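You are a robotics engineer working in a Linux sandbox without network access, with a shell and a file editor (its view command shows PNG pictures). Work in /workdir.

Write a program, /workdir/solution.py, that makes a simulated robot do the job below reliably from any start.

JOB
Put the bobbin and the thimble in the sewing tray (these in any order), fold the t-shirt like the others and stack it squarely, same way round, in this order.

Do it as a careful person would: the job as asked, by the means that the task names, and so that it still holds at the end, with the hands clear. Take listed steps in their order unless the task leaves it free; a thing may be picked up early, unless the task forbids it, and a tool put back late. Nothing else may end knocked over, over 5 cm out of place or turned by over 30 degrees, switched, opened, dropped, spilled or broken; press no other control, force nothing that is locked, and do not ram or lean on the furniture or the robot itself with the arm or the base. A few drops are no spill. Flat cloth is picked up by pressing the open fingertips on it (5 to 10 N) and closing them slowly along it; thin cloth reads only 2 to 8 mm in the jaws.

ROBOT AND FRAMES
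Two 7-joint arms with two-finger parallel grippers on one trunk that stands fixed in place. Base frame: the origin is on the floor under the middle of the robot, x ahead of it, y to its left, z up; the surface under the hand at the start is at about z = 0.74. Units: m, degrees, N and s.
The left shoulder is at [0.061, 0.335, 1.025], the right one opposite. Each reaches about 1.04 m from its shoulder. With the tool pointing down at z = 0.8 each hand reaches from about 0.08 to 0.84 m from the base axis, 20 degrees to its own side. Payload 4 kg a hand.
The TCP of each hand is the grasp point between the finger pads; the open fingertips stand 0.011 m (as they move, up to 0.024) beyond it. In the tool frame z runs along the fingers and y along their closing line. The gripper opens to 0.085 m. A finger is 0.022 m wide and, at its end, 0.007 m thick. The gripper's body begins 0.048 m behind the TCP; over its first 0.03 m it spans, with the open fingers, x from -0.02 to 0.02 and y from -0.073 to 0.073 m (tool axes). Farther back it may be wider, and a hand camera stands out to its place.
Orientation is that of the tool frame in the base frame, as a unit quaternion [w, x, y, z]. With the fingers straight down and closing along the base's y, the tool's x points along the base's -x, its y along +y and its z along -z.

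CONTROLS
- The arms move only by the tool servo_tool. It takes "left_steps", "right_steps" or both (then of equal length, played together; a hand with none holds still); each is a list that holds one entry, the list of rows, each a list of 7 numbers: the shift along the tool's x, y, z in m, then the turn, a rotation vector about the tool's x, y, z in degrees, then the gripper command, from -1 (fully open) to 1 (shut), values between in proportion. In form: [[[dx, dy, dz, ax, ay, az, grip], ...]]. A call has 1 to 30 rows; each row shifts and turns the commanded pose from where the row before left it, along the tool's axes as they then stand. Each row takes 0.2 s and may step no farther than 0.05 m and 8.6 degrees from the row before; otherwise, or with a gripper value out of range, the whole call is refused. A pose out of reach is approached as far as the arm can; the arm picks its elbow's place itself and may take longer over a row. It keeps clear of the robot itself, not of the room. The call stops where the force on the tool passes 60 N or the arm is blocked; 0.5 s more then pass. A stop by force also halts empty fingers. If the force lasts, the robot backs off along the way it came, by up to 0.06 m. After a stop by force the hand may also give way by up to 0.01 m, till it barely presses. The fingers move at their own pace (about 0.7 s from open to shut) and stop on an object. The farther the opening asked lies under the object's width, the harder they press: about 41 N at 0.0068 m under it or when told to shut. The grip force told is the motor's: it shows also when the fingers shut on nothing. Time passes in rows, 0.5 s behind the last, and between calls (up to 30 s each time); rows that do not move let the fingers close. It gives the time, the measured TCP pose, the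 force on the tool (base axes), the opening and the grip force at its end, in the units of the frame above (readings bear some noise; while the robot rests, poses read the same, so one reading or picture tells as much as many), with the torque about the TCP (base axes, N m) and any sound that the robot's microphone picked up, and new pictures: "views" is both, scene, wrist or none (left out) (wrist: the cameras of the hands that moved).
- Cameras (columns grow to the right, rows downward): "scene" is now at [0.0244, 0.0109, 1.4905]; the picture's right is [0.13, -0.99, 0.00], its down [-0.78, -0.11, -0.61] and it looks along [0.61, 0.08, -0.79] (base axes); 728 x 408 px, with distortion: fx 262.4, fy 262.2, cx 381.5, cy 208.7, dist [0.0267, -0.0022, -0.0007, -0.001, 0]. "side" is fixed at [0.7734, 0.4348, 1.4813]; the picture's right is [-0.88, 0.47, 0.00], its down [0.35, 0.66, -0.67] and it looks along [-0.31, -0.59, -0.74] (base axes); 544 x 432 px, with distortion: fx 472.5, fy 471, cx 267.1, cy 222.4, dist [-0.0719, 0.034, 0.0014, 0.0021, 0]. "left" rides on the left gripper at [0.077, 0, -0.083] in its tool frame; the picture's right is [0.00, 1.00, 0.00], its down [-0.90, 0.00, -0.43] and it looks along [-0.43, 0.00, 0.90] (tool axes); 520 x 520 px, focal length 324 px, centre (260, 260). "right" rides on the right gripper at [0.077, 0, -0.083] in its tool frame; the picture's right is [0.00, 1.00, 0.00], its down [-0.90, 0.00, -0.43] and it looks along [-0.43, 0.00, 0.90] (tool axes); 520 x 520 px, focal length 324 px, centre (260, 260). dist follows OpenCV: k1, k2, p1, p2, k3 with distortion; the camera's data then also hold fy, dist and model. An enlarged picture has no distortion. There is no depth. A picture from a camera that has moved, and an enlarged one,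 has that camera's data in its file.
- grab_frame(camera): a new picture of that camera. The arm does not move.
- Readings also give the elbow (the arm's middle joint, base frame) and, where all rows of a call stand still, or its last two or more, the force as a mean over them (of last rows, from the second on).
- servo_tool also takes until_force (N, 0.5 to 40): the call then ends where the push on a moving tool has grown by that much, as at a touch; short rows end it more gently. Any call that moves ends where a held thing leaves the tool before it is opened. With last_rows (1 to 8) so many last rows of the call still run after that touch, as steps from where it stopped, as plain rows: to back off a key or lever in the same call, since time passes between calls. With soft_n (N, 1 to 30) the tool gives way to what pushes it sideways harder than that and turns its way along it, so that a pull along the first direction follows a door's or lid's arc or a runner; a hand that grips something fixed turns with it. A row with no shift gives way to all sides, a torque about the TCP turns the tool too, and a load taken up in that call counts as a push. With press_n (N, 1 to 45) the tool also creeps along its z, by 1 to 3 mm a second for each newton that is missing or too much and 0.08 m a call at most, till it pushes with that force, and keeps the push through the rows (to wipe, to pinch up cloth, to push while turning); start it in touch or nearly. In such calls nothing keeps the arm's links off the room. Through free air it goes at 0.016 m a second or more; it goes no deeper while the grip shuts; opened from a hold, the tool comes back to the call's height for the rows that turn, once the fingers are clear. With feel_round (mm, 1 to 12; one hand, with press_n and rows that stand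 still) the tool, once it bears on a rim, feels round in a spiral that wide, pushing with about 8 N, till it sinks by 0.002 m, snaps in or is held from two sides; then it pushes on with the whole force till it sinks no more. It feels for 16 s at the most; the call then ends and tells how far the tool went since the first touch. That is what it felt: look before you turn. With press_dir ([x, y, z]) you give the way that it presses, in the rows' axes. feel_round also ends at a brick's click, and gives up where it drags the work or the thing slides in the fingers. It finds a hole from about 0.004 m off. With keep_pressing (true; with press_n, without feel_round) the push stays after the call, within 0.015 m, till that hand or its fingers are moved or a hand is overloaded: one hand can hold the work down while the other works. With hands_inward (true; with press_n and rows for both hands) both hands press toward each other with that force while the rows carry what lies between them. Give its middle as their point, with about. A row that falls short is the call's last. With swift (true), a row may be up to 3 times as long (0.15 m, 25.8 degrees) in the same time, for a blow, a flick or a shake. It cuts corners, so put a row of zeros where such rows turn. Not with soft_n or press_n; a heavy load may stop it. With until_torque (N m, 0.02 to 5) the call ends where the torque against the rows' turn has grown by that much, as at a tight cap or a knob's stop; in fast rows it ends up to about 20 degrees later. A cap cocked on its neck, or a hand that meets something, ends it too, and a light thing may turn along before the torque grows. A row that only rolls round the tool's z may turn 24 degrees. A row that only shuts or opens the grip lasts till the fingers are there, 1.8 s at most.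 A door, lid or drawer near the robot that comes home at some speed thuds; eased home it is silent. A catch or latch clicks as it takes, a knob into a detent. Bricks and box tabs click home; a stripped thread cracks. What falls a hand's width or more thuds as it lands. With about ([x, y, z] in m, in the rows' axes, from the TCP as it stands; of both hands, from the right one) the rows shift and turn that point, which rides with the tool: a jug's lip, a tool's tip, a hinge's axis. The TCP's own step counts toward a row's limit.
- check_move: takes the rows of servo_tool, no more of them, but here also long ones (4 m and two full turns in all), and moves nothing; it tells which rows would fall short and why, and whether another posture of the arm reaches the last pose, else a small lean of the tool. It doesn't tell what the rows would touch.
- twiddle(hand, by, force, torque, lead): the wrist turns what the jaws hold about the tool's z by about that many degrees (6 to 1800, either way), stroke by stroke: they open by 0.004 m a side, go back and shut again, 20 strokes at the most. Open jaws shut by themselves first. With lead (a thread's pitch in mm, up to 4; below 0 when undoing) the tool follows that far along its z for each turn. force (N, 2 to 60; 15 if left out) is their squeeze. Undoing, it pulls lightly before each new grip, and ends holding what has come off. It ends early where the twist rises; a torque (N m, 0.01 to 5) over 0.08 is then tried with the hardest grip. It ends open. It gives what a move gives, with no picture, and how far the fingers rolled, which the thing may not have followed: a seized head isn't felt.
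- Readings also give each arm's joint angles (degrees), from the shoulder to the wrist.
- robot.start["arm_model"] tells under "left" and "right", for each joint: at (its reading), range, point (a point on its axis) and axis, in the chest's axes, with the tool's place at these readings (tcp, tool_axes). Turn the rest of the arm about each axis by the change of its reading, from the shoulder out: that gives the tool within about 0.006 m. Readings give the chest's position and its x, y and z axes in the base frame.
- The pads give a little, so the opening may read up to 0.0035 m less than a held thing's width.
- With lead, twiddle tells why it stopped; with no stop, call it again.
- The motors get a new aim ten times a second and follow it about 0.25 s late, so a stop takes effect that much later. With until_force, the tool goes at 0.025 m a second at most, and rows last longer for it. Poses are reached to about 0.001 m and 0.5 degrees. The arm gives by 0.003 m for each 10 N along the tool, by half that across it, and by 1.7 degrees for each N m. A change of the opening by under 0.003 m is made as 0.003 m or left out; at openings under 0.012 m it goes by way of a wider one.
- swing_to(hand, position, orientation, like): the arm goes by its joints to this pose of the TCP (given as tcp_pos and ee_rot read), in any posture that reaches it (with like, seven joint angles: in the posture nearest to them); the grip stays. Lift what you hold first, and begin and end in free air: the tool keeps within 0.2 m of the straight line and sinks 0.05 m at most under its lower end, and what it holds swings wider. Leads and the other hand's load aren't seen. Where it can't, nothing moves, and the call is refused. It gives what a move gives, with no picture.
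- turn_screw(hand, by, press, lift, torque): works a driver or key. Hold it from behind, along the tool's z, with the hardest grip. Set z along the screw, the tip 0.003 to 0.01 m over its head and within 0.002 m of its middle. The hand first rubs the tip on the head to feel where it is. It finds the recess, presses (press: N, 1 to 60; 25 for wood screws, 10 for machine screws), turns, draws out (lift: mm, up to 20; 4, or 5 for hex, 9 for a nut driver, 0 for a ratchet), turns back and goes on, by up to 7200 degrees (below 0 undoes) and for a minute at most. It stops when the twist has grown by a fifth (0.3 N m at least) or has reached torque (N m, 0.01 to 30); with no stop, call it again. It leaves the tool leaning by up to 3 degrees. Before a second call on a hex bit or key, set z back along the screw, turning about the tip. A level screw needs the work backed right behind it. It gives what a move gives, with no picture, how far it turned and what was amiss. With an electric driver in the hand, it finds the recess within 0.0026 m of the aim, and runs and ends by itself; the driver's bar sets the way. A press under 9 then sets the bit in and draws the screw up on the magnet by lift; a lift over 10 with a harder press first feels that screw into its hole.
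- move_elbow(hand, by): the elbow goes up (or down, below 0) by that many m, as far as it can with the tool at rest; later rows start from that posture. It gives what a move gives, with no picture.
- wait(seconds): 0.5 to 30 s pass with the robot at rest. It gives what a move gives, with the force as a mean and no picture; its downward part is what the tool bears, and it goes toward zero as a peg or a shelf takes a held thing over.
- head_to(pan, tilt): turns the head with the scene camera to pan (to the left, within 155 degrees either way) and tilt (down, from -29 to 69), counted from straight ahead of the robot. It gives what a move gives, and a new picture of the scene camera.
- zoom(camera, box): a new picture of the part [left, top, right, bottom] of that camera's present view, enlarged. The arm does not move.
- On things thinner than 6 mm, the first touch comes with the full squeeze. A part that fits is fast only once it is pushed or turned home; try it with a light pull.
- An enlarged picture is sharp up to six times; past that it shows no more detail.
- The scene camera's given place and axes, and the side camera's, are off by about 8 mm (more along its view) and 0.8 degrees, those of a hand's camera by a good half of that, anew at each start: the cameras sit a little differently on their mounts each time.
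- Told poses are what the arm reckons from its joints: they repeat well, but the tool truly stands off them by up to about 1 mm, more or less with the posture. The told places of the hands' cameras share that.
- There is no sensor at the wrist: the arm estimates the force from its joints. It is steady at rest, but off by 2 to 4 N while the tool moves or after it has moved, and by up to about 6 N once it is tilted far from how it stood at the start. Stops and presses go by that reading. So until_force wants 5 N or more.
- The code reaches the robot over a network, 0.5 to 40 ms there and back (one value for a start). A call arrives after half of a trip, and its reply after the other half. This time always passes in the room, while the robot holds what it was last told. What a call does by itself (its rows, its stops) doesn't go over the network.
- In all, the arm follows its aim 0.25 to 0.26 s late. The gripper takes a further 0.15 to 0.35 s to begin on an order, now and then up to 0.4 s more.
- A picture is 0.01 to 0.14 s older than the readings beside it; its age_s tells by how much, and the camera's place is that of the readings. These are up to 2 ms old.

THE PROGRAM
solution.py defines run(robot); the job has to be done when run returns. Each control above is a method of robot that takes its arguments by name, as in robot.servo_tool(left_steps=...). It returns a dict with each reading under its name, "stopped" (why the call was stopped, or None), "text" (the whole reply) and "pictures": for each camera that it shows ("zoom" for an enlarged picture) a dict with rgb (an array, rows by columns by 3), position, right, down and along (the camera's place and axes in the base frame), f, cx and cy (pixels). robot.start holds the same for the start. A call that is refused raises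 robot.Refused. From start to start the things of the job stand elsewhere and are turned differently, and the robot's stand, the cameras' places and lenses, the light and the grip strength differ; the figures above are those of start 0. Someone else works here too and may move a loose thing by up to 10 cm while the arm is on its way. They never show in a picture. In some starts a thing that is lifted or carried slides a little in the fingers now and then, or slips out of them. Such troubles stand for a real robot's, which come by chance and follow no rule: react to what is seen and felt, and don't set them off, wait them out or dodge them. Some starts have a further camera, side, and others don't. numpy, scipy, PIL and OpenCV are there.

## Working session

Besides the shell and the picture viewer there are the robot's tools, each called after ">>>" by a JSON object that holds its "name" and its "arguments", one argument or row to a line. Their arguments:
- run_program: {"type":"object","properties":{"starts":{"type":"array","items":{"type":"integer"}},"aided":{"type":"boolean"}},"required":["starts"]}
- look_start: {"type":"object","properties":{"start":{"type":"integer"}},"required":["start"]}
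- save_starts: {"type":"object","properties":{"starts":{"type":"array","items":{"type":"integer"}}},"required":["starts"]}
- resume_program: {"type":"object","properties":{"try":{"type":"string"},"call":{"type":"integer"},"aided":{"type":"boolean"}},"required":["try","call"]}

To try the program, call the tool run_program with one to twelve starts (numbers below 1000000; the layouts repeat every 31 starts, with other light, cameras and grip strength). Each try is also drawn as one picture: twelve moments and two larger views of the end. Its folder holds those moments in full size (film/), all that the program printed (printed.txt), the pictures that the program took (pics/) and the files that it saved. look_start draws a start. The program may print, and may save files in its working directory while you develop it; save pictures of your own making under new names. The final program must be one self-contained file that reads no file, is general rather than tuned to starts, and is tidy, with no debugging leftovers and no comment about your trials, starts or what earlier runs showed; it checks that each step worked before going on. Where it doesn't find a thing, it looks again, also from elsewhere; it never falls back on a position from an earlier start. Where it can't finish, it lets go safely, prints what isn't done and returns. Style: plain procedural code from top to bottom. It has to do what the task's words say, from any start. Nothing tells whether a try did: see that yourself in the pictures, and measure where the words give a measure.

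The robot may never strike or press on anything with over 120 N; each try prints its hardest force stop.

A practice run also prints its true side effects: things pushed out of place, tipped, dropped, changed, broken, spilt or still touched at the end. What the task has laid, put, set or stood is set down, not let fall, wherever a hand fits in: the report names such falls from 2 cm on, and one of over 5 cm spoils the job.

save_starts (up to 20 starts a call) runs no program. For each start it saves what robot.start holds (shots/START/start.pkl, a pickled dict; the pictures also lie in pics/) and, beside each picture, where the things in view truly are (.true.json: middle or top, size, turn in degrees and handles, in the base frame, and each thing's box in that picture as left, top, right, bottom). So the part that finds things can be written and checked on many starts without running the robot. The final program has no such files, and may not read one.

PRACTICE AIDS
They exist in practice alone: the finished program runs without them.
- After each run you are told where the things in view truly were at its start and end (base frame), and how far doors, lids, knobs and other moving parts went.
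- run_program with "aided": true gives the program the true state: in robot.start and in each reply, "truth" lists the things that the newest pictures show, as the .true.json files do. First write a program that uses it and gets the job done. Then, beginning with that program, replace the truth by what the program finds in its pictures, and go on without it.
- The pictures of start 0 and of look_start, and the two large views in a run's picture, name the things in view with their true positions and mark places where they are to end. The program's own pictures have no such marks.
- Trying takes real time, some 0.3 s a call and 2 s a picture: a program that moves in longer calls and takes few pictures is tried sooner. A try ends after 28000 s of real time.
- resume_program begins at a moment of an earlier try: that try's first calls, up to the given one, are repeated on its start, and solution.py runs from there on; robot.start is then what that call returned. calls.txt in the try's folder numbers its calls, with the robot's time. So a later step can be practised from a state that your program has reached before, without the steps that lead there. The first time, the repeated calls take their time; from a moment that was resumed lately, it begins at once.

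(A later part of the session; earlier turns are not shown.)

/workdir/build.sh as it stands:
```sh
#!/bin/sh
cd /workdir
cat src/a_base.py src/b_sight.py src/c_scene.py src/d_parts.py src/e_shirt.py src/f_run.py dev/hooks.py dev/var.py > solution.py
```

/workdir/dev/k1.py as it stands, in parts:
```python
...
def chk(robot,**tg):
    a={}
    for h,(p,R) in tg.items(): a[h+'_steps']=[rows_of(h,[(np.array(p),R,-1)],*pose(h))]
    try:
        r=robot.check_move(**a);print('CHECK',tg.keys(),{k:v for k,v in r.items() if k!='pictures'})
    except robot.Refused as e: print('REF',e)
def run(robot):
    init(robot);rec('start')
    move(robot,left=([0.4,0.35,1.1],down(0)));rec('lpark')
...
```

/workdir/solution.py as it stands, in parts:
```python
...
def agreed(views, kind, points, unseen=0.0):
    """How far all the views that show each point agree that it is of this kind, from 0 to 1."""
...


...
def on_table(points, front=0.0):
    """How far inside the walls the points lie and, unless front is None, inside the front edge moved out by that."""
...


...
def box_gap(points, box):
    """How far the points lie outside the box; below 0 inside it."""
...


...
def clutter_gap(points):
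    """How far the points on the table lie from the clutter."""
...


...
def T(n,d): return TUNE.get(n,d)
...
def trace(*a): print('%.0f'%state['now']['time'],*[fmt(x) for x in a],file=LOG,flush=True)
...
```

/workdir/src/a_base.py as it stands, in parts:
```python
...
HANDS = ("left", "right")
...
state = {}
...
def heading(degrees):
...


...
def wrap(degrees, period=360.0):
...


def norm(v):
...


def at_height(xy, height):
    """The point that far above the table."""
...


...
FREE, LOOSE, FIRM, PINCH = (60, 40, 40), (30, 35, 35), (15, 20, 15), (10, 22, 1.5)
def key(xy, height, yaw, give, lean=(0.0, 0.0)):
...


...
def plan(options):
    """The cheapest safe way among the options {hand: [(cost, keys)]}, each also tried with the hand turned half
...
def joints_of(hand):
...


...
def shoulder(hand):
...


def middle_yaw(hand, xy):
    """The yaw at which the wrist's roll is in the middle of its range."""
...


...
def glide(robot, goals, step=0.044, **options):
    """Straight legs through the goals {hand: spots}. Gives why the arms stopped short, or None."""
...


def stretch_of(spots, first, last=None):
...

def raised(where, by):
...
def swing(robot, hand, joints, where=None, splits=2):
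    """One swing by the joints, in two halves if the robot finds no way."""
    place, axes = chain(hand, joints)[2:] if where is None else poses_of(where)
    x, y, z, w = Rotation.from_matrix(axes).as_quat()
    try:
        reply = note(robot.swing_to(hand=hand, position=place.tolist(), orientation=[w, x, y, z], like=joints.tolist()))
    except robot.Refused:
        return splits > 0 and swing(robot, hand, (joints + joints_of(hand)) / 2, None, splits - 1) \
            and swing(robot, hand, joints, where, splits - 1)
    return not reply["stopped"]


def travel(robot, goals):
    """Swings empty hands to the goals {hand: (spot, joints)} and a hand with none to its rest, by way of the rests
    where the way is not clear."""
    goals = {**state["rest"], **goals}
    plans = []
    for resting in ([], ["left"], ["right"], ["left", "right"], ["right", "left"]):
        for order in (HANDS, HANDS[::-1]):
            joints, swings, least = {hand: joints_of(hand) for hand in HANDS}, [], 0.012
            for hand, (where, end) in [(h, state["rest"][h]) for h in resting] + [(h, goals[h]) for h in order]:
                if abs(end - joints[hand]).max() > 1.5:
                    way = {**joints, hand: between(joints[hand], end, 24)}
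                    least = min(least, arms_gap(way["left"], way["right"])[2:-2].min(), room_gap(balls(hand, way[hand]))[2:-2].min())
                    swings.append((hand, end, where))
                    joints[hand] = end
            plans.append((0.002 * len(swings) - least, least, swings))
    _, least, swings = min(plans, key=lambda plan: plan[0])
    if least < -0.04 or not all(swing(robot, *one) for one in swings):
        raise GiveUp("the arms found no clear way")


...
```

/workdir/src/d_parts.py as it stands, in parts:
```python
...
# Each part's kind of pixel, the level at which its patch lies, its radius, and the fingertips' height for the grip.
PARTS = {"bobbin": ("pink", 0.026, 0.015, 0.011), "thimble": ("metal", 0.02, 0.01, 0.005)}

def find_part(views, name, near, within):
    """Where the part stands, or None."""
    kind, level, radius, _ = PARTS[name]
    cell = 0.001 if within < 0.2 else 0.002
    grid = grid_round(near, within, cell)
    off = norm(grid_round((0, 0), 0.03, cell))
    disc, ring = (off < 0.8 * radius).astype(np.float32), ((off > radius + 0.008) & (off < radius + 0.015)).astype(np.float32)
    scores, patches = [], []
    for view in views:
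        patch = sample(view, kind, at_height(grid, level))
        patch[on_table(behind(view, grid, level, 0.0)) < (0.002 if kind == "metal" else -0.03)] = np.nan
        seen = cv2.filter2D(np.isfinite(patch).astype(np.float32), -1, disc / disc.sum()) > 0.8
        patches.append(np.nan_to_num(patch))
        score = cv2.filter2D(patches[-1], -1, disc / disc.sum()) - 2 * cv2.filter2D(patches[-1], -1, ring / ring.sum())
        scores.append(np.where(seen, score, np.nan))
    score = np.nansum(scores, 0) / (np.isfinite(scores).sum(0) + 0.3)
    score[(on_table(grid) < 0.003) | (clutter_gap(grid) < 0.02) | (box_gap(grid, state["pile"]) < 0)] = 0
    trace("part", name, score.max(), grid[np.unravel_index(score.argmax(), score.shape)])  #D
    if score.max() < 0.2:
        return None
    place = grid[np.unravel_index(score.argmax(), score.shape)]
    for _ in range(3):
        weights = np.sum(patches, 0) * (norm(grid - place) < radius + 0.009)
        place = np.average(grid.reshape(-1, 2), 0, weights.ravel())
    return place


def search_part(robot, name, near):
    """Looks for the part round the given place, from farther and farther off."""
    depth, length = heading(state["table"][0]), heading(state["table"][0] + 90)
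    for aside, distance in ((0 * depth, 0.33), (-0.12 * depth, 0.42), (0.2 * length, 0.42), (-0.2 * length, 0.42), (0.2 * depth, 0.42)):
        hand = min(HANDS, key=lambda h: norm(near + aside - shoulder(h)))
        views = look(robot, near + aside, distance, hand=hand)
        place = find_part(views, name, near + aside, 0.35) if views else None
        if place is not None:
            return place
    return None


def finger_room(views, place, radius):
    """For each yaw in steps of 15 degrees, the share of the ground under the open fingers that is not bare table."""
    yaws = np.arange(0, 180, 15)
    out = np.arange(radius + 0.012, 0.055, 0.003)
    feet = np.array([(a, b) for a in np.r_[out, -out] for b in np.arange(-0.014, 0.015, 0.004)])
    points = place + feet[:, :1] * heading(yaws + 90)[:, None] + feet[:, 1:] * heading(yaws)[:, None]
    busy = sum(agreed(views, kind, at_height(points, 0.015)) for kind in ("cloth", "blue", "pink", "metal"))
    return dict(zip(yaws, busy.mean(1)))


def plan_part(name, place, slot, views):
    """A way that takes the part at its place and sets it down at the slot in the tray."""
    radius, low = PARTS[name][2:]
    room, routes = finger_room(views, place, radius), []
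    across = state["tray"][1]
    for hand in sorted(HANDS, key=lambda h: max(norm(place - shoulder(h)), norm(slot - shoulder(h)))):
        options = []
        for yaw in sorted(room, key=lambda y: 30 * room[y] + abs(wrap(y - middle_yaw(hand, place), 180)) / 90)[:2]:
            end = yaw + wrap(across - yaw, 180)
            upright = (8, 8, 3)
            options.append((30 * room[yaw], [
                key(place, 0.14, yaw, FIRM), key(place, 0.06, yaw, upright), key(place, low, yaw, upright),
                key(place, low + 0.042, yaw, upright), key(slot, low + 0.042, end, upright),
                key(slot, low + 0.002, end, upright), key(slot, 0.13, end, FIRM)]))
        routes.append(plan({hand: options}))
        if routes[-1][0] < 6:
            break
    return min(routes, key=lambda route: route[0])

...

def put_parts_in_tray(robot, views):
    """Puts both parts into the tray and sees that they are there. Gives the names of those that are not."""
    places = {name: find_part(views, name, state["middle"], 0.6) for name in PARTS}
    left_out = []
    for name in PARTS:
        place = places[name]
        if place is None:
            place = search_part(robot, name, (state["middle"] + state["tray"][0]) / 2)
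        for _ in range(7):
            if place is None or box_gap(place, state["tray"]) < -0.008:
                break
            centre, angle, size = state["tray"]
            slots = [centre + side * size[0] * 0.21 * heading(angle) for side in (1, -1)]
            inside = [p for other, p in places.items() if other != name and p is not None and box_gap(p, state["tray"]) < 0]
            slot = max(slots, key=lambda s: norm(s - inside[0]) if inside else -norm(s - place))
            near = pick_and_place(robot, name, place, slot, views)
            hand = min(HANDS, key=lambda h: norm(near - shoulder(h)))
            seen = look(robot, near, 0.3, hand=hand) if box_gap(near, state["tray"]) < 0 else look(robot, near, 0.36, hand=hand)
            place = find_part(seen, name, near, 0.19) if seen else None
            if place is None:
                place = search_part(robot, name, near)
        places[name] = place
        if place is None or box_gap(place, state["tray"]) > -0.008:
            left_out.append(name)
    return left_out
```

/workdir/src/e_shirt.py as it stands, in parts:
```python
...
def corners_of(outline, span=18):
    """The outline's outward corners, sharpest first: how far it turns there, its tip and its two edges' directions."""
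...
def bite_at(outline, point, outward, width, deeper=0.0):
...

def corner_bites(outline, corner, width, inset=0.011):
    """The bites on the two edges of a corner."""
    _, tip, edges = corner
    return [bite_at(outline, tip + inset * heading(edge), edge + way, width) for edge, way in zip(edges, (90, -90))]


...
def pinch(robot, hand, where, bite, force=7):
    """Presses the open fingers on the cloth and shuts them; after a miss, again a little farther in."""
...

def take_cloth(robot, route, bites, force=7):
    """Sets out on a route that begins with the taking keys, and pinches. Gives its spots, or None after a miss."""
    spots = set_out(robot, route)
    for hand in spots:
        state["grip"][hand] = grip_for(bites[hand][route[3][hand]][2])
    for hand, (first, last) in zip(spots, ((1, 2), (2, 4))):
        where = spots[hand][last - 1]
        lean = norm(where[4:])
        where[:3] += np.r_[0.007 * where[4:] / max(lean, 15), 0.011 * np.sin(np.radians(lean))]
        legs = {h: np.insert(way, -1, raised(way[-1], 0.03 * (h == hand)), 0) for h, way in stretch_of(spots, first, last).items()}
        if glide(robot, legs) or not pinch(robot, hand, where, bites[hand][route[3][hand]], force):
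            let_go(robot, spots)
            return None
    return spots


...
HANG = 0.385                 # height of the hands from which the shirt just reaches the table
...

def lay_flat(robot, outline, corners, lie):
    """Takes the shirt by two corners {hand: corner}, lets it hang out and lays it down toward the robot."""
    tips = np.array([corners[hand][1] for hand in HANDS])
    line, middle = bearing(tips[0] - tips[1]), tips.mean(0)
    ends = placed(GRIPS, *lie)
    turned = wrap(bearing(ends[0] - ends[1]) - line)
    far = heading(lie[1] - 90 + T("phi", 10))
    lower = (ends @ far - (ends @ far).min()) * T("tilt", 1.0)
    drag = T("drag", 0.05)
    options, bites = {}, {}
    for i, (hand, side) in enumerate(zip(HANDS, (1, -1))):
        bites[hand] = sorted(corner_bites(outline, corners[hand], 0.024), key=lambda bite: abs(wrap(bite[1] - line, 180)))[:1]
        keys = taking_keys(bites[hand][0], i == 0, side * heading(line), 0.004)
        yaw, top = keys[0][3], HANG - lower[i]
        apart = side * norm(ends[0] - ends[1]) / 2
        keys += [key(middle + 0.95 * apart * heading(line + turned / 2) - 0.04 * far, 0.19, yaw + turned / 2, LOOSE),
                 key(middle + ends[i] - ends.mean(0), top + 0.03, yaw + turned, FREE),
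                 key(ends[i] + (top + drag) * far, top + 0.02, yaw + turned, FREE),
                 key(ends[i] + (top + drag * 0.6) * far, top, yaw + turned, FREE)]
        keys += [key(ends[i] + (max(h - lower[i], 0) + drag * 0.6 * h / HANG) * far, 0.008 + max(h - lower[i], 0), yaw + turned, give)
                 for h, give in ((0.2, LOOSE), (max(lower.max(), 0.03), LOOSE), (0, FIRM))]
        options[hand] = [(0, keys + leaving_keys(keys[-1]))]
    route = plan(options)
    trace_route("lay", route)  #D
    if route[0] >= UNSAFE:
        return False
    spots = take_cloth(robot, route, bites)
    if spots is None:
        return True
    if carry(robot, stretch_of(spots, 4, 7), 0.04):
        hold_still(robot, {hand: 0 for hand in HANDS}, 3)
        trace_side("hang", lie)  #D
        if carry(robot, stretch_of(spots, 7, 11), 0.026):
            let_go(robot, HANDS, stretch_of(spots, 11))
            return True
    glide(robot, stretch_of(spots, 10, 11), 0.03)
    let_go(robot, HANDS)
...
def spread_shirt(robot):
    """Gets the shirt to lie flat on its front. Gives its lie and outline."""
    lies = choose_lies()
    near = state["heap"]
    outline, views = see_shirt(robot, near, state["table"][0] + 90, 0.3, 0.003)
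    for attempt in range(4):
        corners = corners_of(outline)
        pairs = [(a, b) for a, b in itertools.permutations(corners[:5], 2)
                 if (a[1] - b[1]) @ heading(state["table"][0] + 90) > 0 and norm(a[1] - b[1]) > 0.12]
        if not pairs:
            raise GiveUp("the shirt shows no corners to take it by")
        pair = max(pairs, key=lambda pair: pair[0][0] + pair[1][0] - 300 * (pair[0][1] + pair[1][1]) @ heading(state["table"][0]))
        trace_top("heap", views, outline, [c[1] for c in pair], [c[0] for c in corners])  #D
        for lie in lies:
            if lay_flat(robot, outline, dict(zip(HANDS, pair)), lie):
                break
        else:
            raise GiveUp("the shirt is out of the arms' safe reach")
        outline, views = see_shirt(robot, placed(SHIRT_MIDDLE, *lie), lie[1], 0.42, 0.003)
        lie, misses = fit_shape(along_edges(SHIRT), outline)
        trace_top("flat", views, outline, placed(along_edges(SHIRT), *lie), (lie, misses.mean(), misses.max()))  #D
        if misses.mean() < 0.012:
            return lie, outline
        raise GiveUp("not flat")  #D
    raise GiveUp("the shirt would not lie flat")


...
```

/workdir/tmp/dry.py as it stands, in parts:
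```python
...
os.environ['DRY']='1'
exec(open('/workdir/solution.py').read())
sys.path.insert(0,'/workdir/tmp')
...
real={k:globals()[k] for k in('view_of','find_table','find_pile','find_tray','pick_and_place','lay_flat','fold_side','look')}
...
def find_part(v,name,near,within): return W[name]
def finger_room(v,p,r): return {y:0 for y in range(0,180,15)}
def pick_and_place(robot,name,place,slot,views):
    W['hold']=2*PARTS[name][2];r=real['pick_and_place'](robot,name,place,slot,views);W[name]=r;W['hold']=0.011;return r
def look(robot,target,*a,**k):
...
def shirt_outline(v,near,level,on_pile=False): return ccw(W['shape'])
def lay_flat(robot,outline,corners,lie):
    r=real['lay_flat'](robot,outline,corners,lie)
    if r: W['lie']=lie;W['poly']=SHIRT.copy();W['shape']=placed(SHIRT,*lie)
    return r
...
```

View /workdir/tmp/a.png

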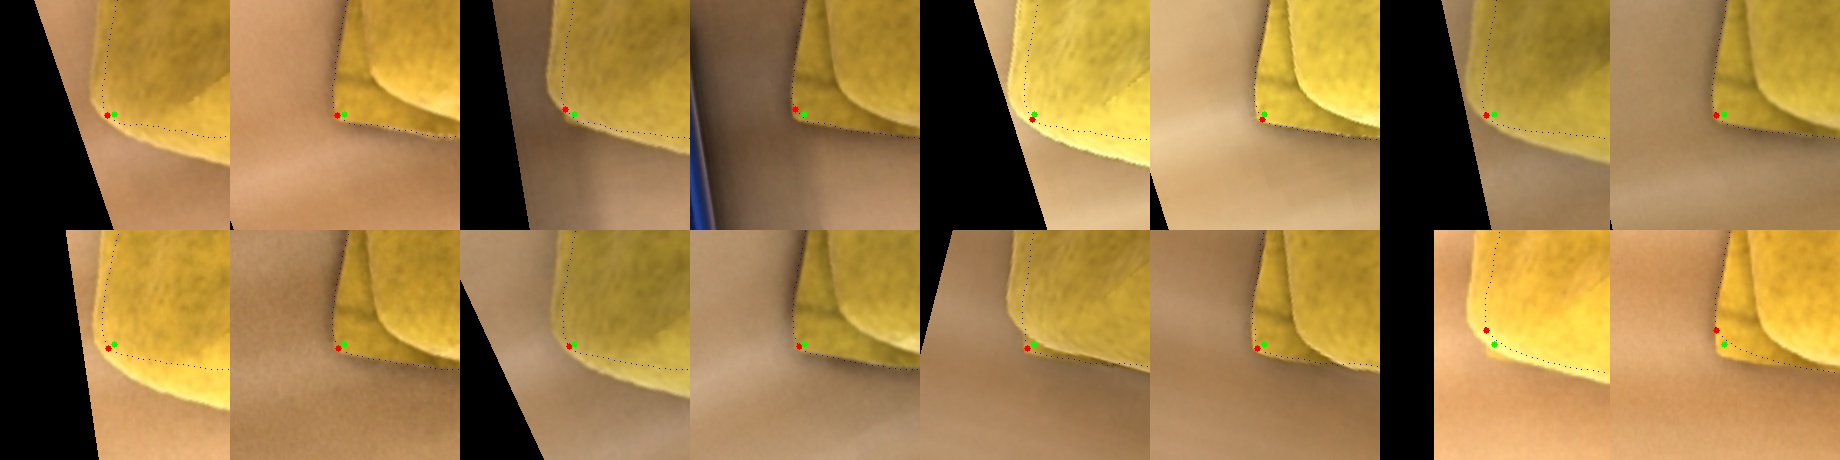

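```bash
cd /workdir && python3 - <<'E'
p='src/e_shirt.py';s=open(p).read()
s=s.replace('''def corner_bites(outline, corner, width, inset=0.011):
    """The bites on the two edges of a corner."""
    _, tip, edges = corner
    return [bite_at(outline, tip + inset * heading(edge), edge + way, width) for edge, way in zip(edges, (90, -90))]
''','''def corner_bites(outline, corner, width, inset, deeper=0.0):
    """The bites on the two edges of a corner."""
    _, tip, edges = corner
    return [bite_at(outline, tip + inset * heading(edge), edge + way, width, deeper) for edge, way in zip(edges, (90, -90))]


def seen_closer(views, outline, corner):
    """The outline and the corner as the camera nearest to that corner shows them."""
    view = min(views, key=lambda view: norm(view["position"][:2] - corner[1]))
    own = shirt_outline([view], outline.mean(0), 0.003)
    same = [other for other in corners_of(own) if norm(other[1] - corner[1]) < 0.012] if own is not None else []
    return (own, same[0]) if same else (outline, corner)
''')
s=s.replace('def take_cloth(robot, route, bites, force=7):','def take_cloth(robot, route, bites, force=7, slide=0.0):')
s=s.replace('''        legs = {h: np.insert(way, -1, raised(way[-1], 0.03 * (h == hand)), 0) for h, way in stretch_of(spots, first, last).items()}
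        if glide(robot, legs) or not pinch(robot, hand, where, bites[hand][route[3][hand]], force):
''','''        bite = bites[hand][route[3][hand]]
        beside = np.r_[slide * heading(bite[1]), 0, 0, 0, 0]
        coming = np.array([raised(beside, 0.03), raised(beside, 0.002 if slide else 0.01)])
        legs = {h: np.insert(way, -1, way[-1] + coming * (h == hand), 0) for h, way in stretch_of(spots, first, last).items()}
        if glide(robot, legs) or not pinch(robot, hand, where, bite, force):
''')
s=s.replace('def lay_flat(robot, outline, corners, lie):\n    """Takes the shirt by two corners {hand: corner}, lets','def lay_flat(robot, corners, lie):\n    """Takes the shirt by two corners {hand: (outline, corner)}, lets')
s=s.replace("tips = np.array([corners[hand][1] for hand in HANDS])","tips = np.array([corners[hand][1][1] for hand in HANDS])")
s=s.replace('''sorted(corner_bites(outline, corners[hand], 0.024), key=''','''sorted(corner_bites(*corners[hand], T("w0", 0.02), T("in0", 0.011), T("deep0", 0.0015)), key=''')
s=s.replace('''        yaw, top = keys[0][3], HANG - lower[i]
''','''        yaw, top = keys[0][3], HANG - lower[i]
        keys[1][4:6] = T("lean0", 0) * heading(bites[hand][0][1] - 90) * (i == 0)
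''')
s=s.replace('''    spots = take_cloth(robot, route, bites)
    if spots is None:
        return True''','''    spots = take_cloth(robot, route, bites, 7, T("slide", 0.0))
    if spots is None:
        return True''')
s=s.replace("if lay_flat(robot, outline, dict(zip(HANDS, pair)), lie):","if lay_flat(robot, {hand: seen_closer(views, outline, corner) for hand, corner in zip(HANDS, pair)}, lie):")
open(p,'w').write(s)

p='src/a_base.py';s=open(p).read()
s=s.replace('''    except robot.Refused:
        return splits''','''    except robot.Refused as e:
        trace("refused", hand, joints_of(hand), joints, str(e))  #D
        return splits''')
s=s.replace('''    return not reply["stopped"]


def travel''','''    if reply["stopped"]: trace("swing stopped", hand, joints, reply["stopped"])  #D
    return not reply["stopped"]


def travel''')
s=s.replace('''    if least < -0.04 or not all''','''    if least < 0: trace("tight travel", least, [(h, e.round()) for h, e, w in swings])  #D
    if least < -0.04 or not all''')
open(p,'w').write(s)

p='src/d_parts.py';s=open(p).read()
s=s.replace('"bobbin": ("pink", 0.026, 0.015, 0.011)','"bobbin": ("pink", 0.026, 0.015, 0.009)')
s=s.replace('''    score[(on_table(grid) < 0.003) | (clutter_gap(grid) < 0.02) | (box_gap(grid, state["pile"]) < 0)] = 0
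''','''    score[(on_table(grid, 0.03) < 0.03) | (clutter_gap(grid) < 0.03) | (box_gap(grid, state["pile"]) < 0)] = 0
    score -= 0.3 * np.maximum(norm(grid - state["middle"]) - 0.4, 0)
''')
a=s.index('def search_part');
s=s[:a]+'''def search_part(robot, name, near):
    """Looks for the part at the given place and then all round it. Gives its place, or None, and the last views."""
    depth, length = heading(state["table"][0]), heading(state["table"][0] + 90)
    for aside, distance in ((0 * depth, 0.3), (-0.12 * depth, 0.42), (0.2 * length, 0.42), (-0.2 * length, 0.42), (0.2 * depth, 0.42)):
        hand = min(HANDS, key=lambda h: norm(near + aside - shoulder(h)))
        views = look(robot, near + aside, distance, hand=hand)
        place = find_part(views, name, near + aside, 0.19 if distance < 0.4 else 0.35) if views else None
        if place is not None:
            break
    return place, views


def awkwardness(views, name, place):
    """For each yaw in steps of 15 degrees, how much is in the open fingers' way or points a corner at them."""
    kind, level, radius, _ = PARTS[name]
    yaws = np.arange(0, 180, 15)
    out = np.arange(radius + 0.012, 0.055, 0.003)
    feet = np.array([(a, b) for a in np.r_[out, -out] for b in np.arange(-0.014, 0.015, 0.004)])
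    points = place + feet[:, :1] * heading(yaws + 90)[:, None] + feet[:, 1:] * heading(yaws)[:, None]
    busy = sum(agreed(views, other, at_height(points, 0.015)) for other in ("cloth", "blue", "pink", "metal"))
    corners = place + (radius + 0.002) * heading(yaws[:, None] + np.add.outer([0, 90, 180, 270], [-14, -7, 0, 7, 14]).ravel())
    return dict(zip(yaws, 30 * busy.mean(1) + 30 * agreed(views, kind, at_height(corners, level - 0.006)).mean(1) ** 2))


def plan_part(name, place, slot, views):
    """A way that takes the part at its place and sets it down at the slot in the tray."""
    low = PARTS[name][3]
    costs, routes = awkwardness(views, name, place), []
    across = state["tray"][1]
    for hand in sorted(HANDS, key=lambda h: max(norm(place - shoulder(h)), norm(slot - shoulder(h)))):
        options = []
        for yaw in sorted(costs, key=lambda y: costs[y] + abs(wrap(y - middle_yaw(hand, place), 180)) / 90)[:2]:
            end = yaw + wrap(across - yaw, 180)
            upright = (8, 8, 3)
            options.append((costs[yaw], [
                key(place, 0.14, yaw, FIRM), key(place, 0.06, yaw, upright), key(place, low, yaw, upright),
                key(place, low + 0.04, yaw, upright), key(slot, low + 0.04, end, upright),
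                key(slot, low + 0.002, end, upright), key(slot, 0.13, end, FIRM)]))
        routes.append(plan({hand: options}))
        if routes[-1][0] < 6:
            break
    return min(routes, key=lambda route: route[0])


'''+s[s.index('def pick_and_place'):]
a=s.index('def put_parts_in_tray')
s=s[:a]+'''def put_parts_in_tray(robot, survey_views):
    """Puts both parts into the tray and sees that they are there. Gives the names of those that are not."""
    places = {name: find_part(survey_views, name, state["middle"], 0.6) for name in PARTS}
    left_out = []
    for name in PARTS:
        place, views = places[name], survey_views
        if place is None:
            place, views = search_part(robot, name, (state["middle"] + state["tray"][0]) / 2)
        for _ in range(8):
            if place is None or box_gap(place, state["tray"]) < -0.008:
                break
            centre, angle, size = state["tray"]
            slots = [centre + side * size[0] * 0.21 * heading(angle) for side in (1, -1)]
            inside = [p for other, p in places.items() if other != name and p is not None and box_gap(p, state["tray"]) < 0]
            slot = max(slots, key=lambda s: norm(s - inside[0]) if inside else -norm(s - place))
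            place, views = search_part(robot, name, pick_and_place(robot, name, place, slot, views))
        places[name] = place
        if place is None or box_gap(place, state["tray"]) > -0.008:
            left_out.append(name)
    return left_out
'''
open(p,'w').write(s)
p='tmp/dry.py';s=open(p).read()
s=s.replace("def finger_room(v,p,r)","def awkwardness(v,p,r)").replace("def lay_flat(robot,outline,corners,lie):\n    r=real['lay_flat'](robot,outline,corners,lie)","def seen_closer(v,o,c): return o,c\ndef lay_flat(robot,corners,lie):\n    r=real['lay_flat'](robot,corners,lie)")
s=s.replace("exec(open('/workdir/solution.py').read())","exec(compile(open('/workdir/solution.py').read(),'/workdir/solution.py','exec'))")
open(p,'w').write(s)
E
cat > dev/var.py <<'E'
def variant(v,known):
    t={}
    t.update([{'lean0':8},{'slide':0.014},{'slide':0.014,'w0':0.024,'deep0':0.0},{}][v%4])
    t.update([{},{'tilt':0.0,'phi':0,'drag':0.085},{'phi':0,'tilt':1.0,'drag':0.05}][v//4%3])
    return t
E
./build.sh; python3 tmp/dry.py 24 | cut -c1-150 | tail -22
```

```text
76 carry None (0.011 0.011)
83 carry None (0.011 0.011)
93 route side 1.308 {'left': 1, 'right': 0} real 6 (-130 190)
93     left (140,0,0) (140,0,-0) (140,0,-0) (140,0,-0) (140,0,-0) (140,-17,-4) (140,-34,-8) (140,-38,-12) (140,-36,-14) (137,-32,-14)
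93     right (-260,0,0) (-260,0,0) (-260,0,0) (-260,-0,0) (-260,0,-0) (-260,-18,-3) (-260,-35,-6) (-260,-44,-8) (-260,-44,-8) (-260,-37,-7)
100 pinch left [  0.294  -0.109   0.744 140.014   0.035  -0.029] 0.011 0
103 pinch right [   0.407   -0.319    0.744 -259.999   -0.002    0.013] 0.011 0
106 carry None (0.011 0.011)
116 route side 9.003 {'left': 0, 'right': 1} real 9 (-30.01 10)
116     left (60,0,-0) (60,0,0) (60,-0,0) (60,-0,-0) (60,-1,-0) (60,15,3) (60,31,8) (60,44,8) (60,44,8) (60,44,8)
116     right (-260,-0,0) (-260,-0,0) (-260,-0,-0) (-260,0,-0) (-260,-1,-3) (-261,13,-4) (-263,18,-3) (-262,18,-1) (-263,17,5) (-268,28,5)
123 pinch left [ 0.654 -0.045  0.744 59.994  0.005  0.008] 0.011 0
126 pinch right [   0.62    -0.281    0.744 -259.991    0.071   -0.398] 0.011 0
129 carry None (0.011 0.011)
139 route stack 38.68 {'left': 0, 'right': 0} real 13 (100 100)
139     left (14,10,10) (12,15,3) (6,-12,15) (27,-30,2) (14,-37,-26) (-11,-8,-39) (27,14,-26) (61,24,-31) (91,37,-38) (95,32,-36) (100,18,-24) (99,14,
139     right (-150,16,1) (-147,20,-6) (-159,9,3) (-163,-5,-2) (-166,-5,-30) (-199,-13,26) (-155,-9,4) (-119,-2,-4) (-86,8,-6) (-87,2,-7) (-90,-7,-10)
146 pinch left [ 0.526 -0.007  0.755 11.867 14.84   3.243] 0.011 0
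150 pinch right [   0.406   -0.029    0.753 -162.704   -5.049   -1.821] 0.011 0
158 carry None (0.011 0.011)
164 carry None (0.011 0.011)
166 END real 13
```

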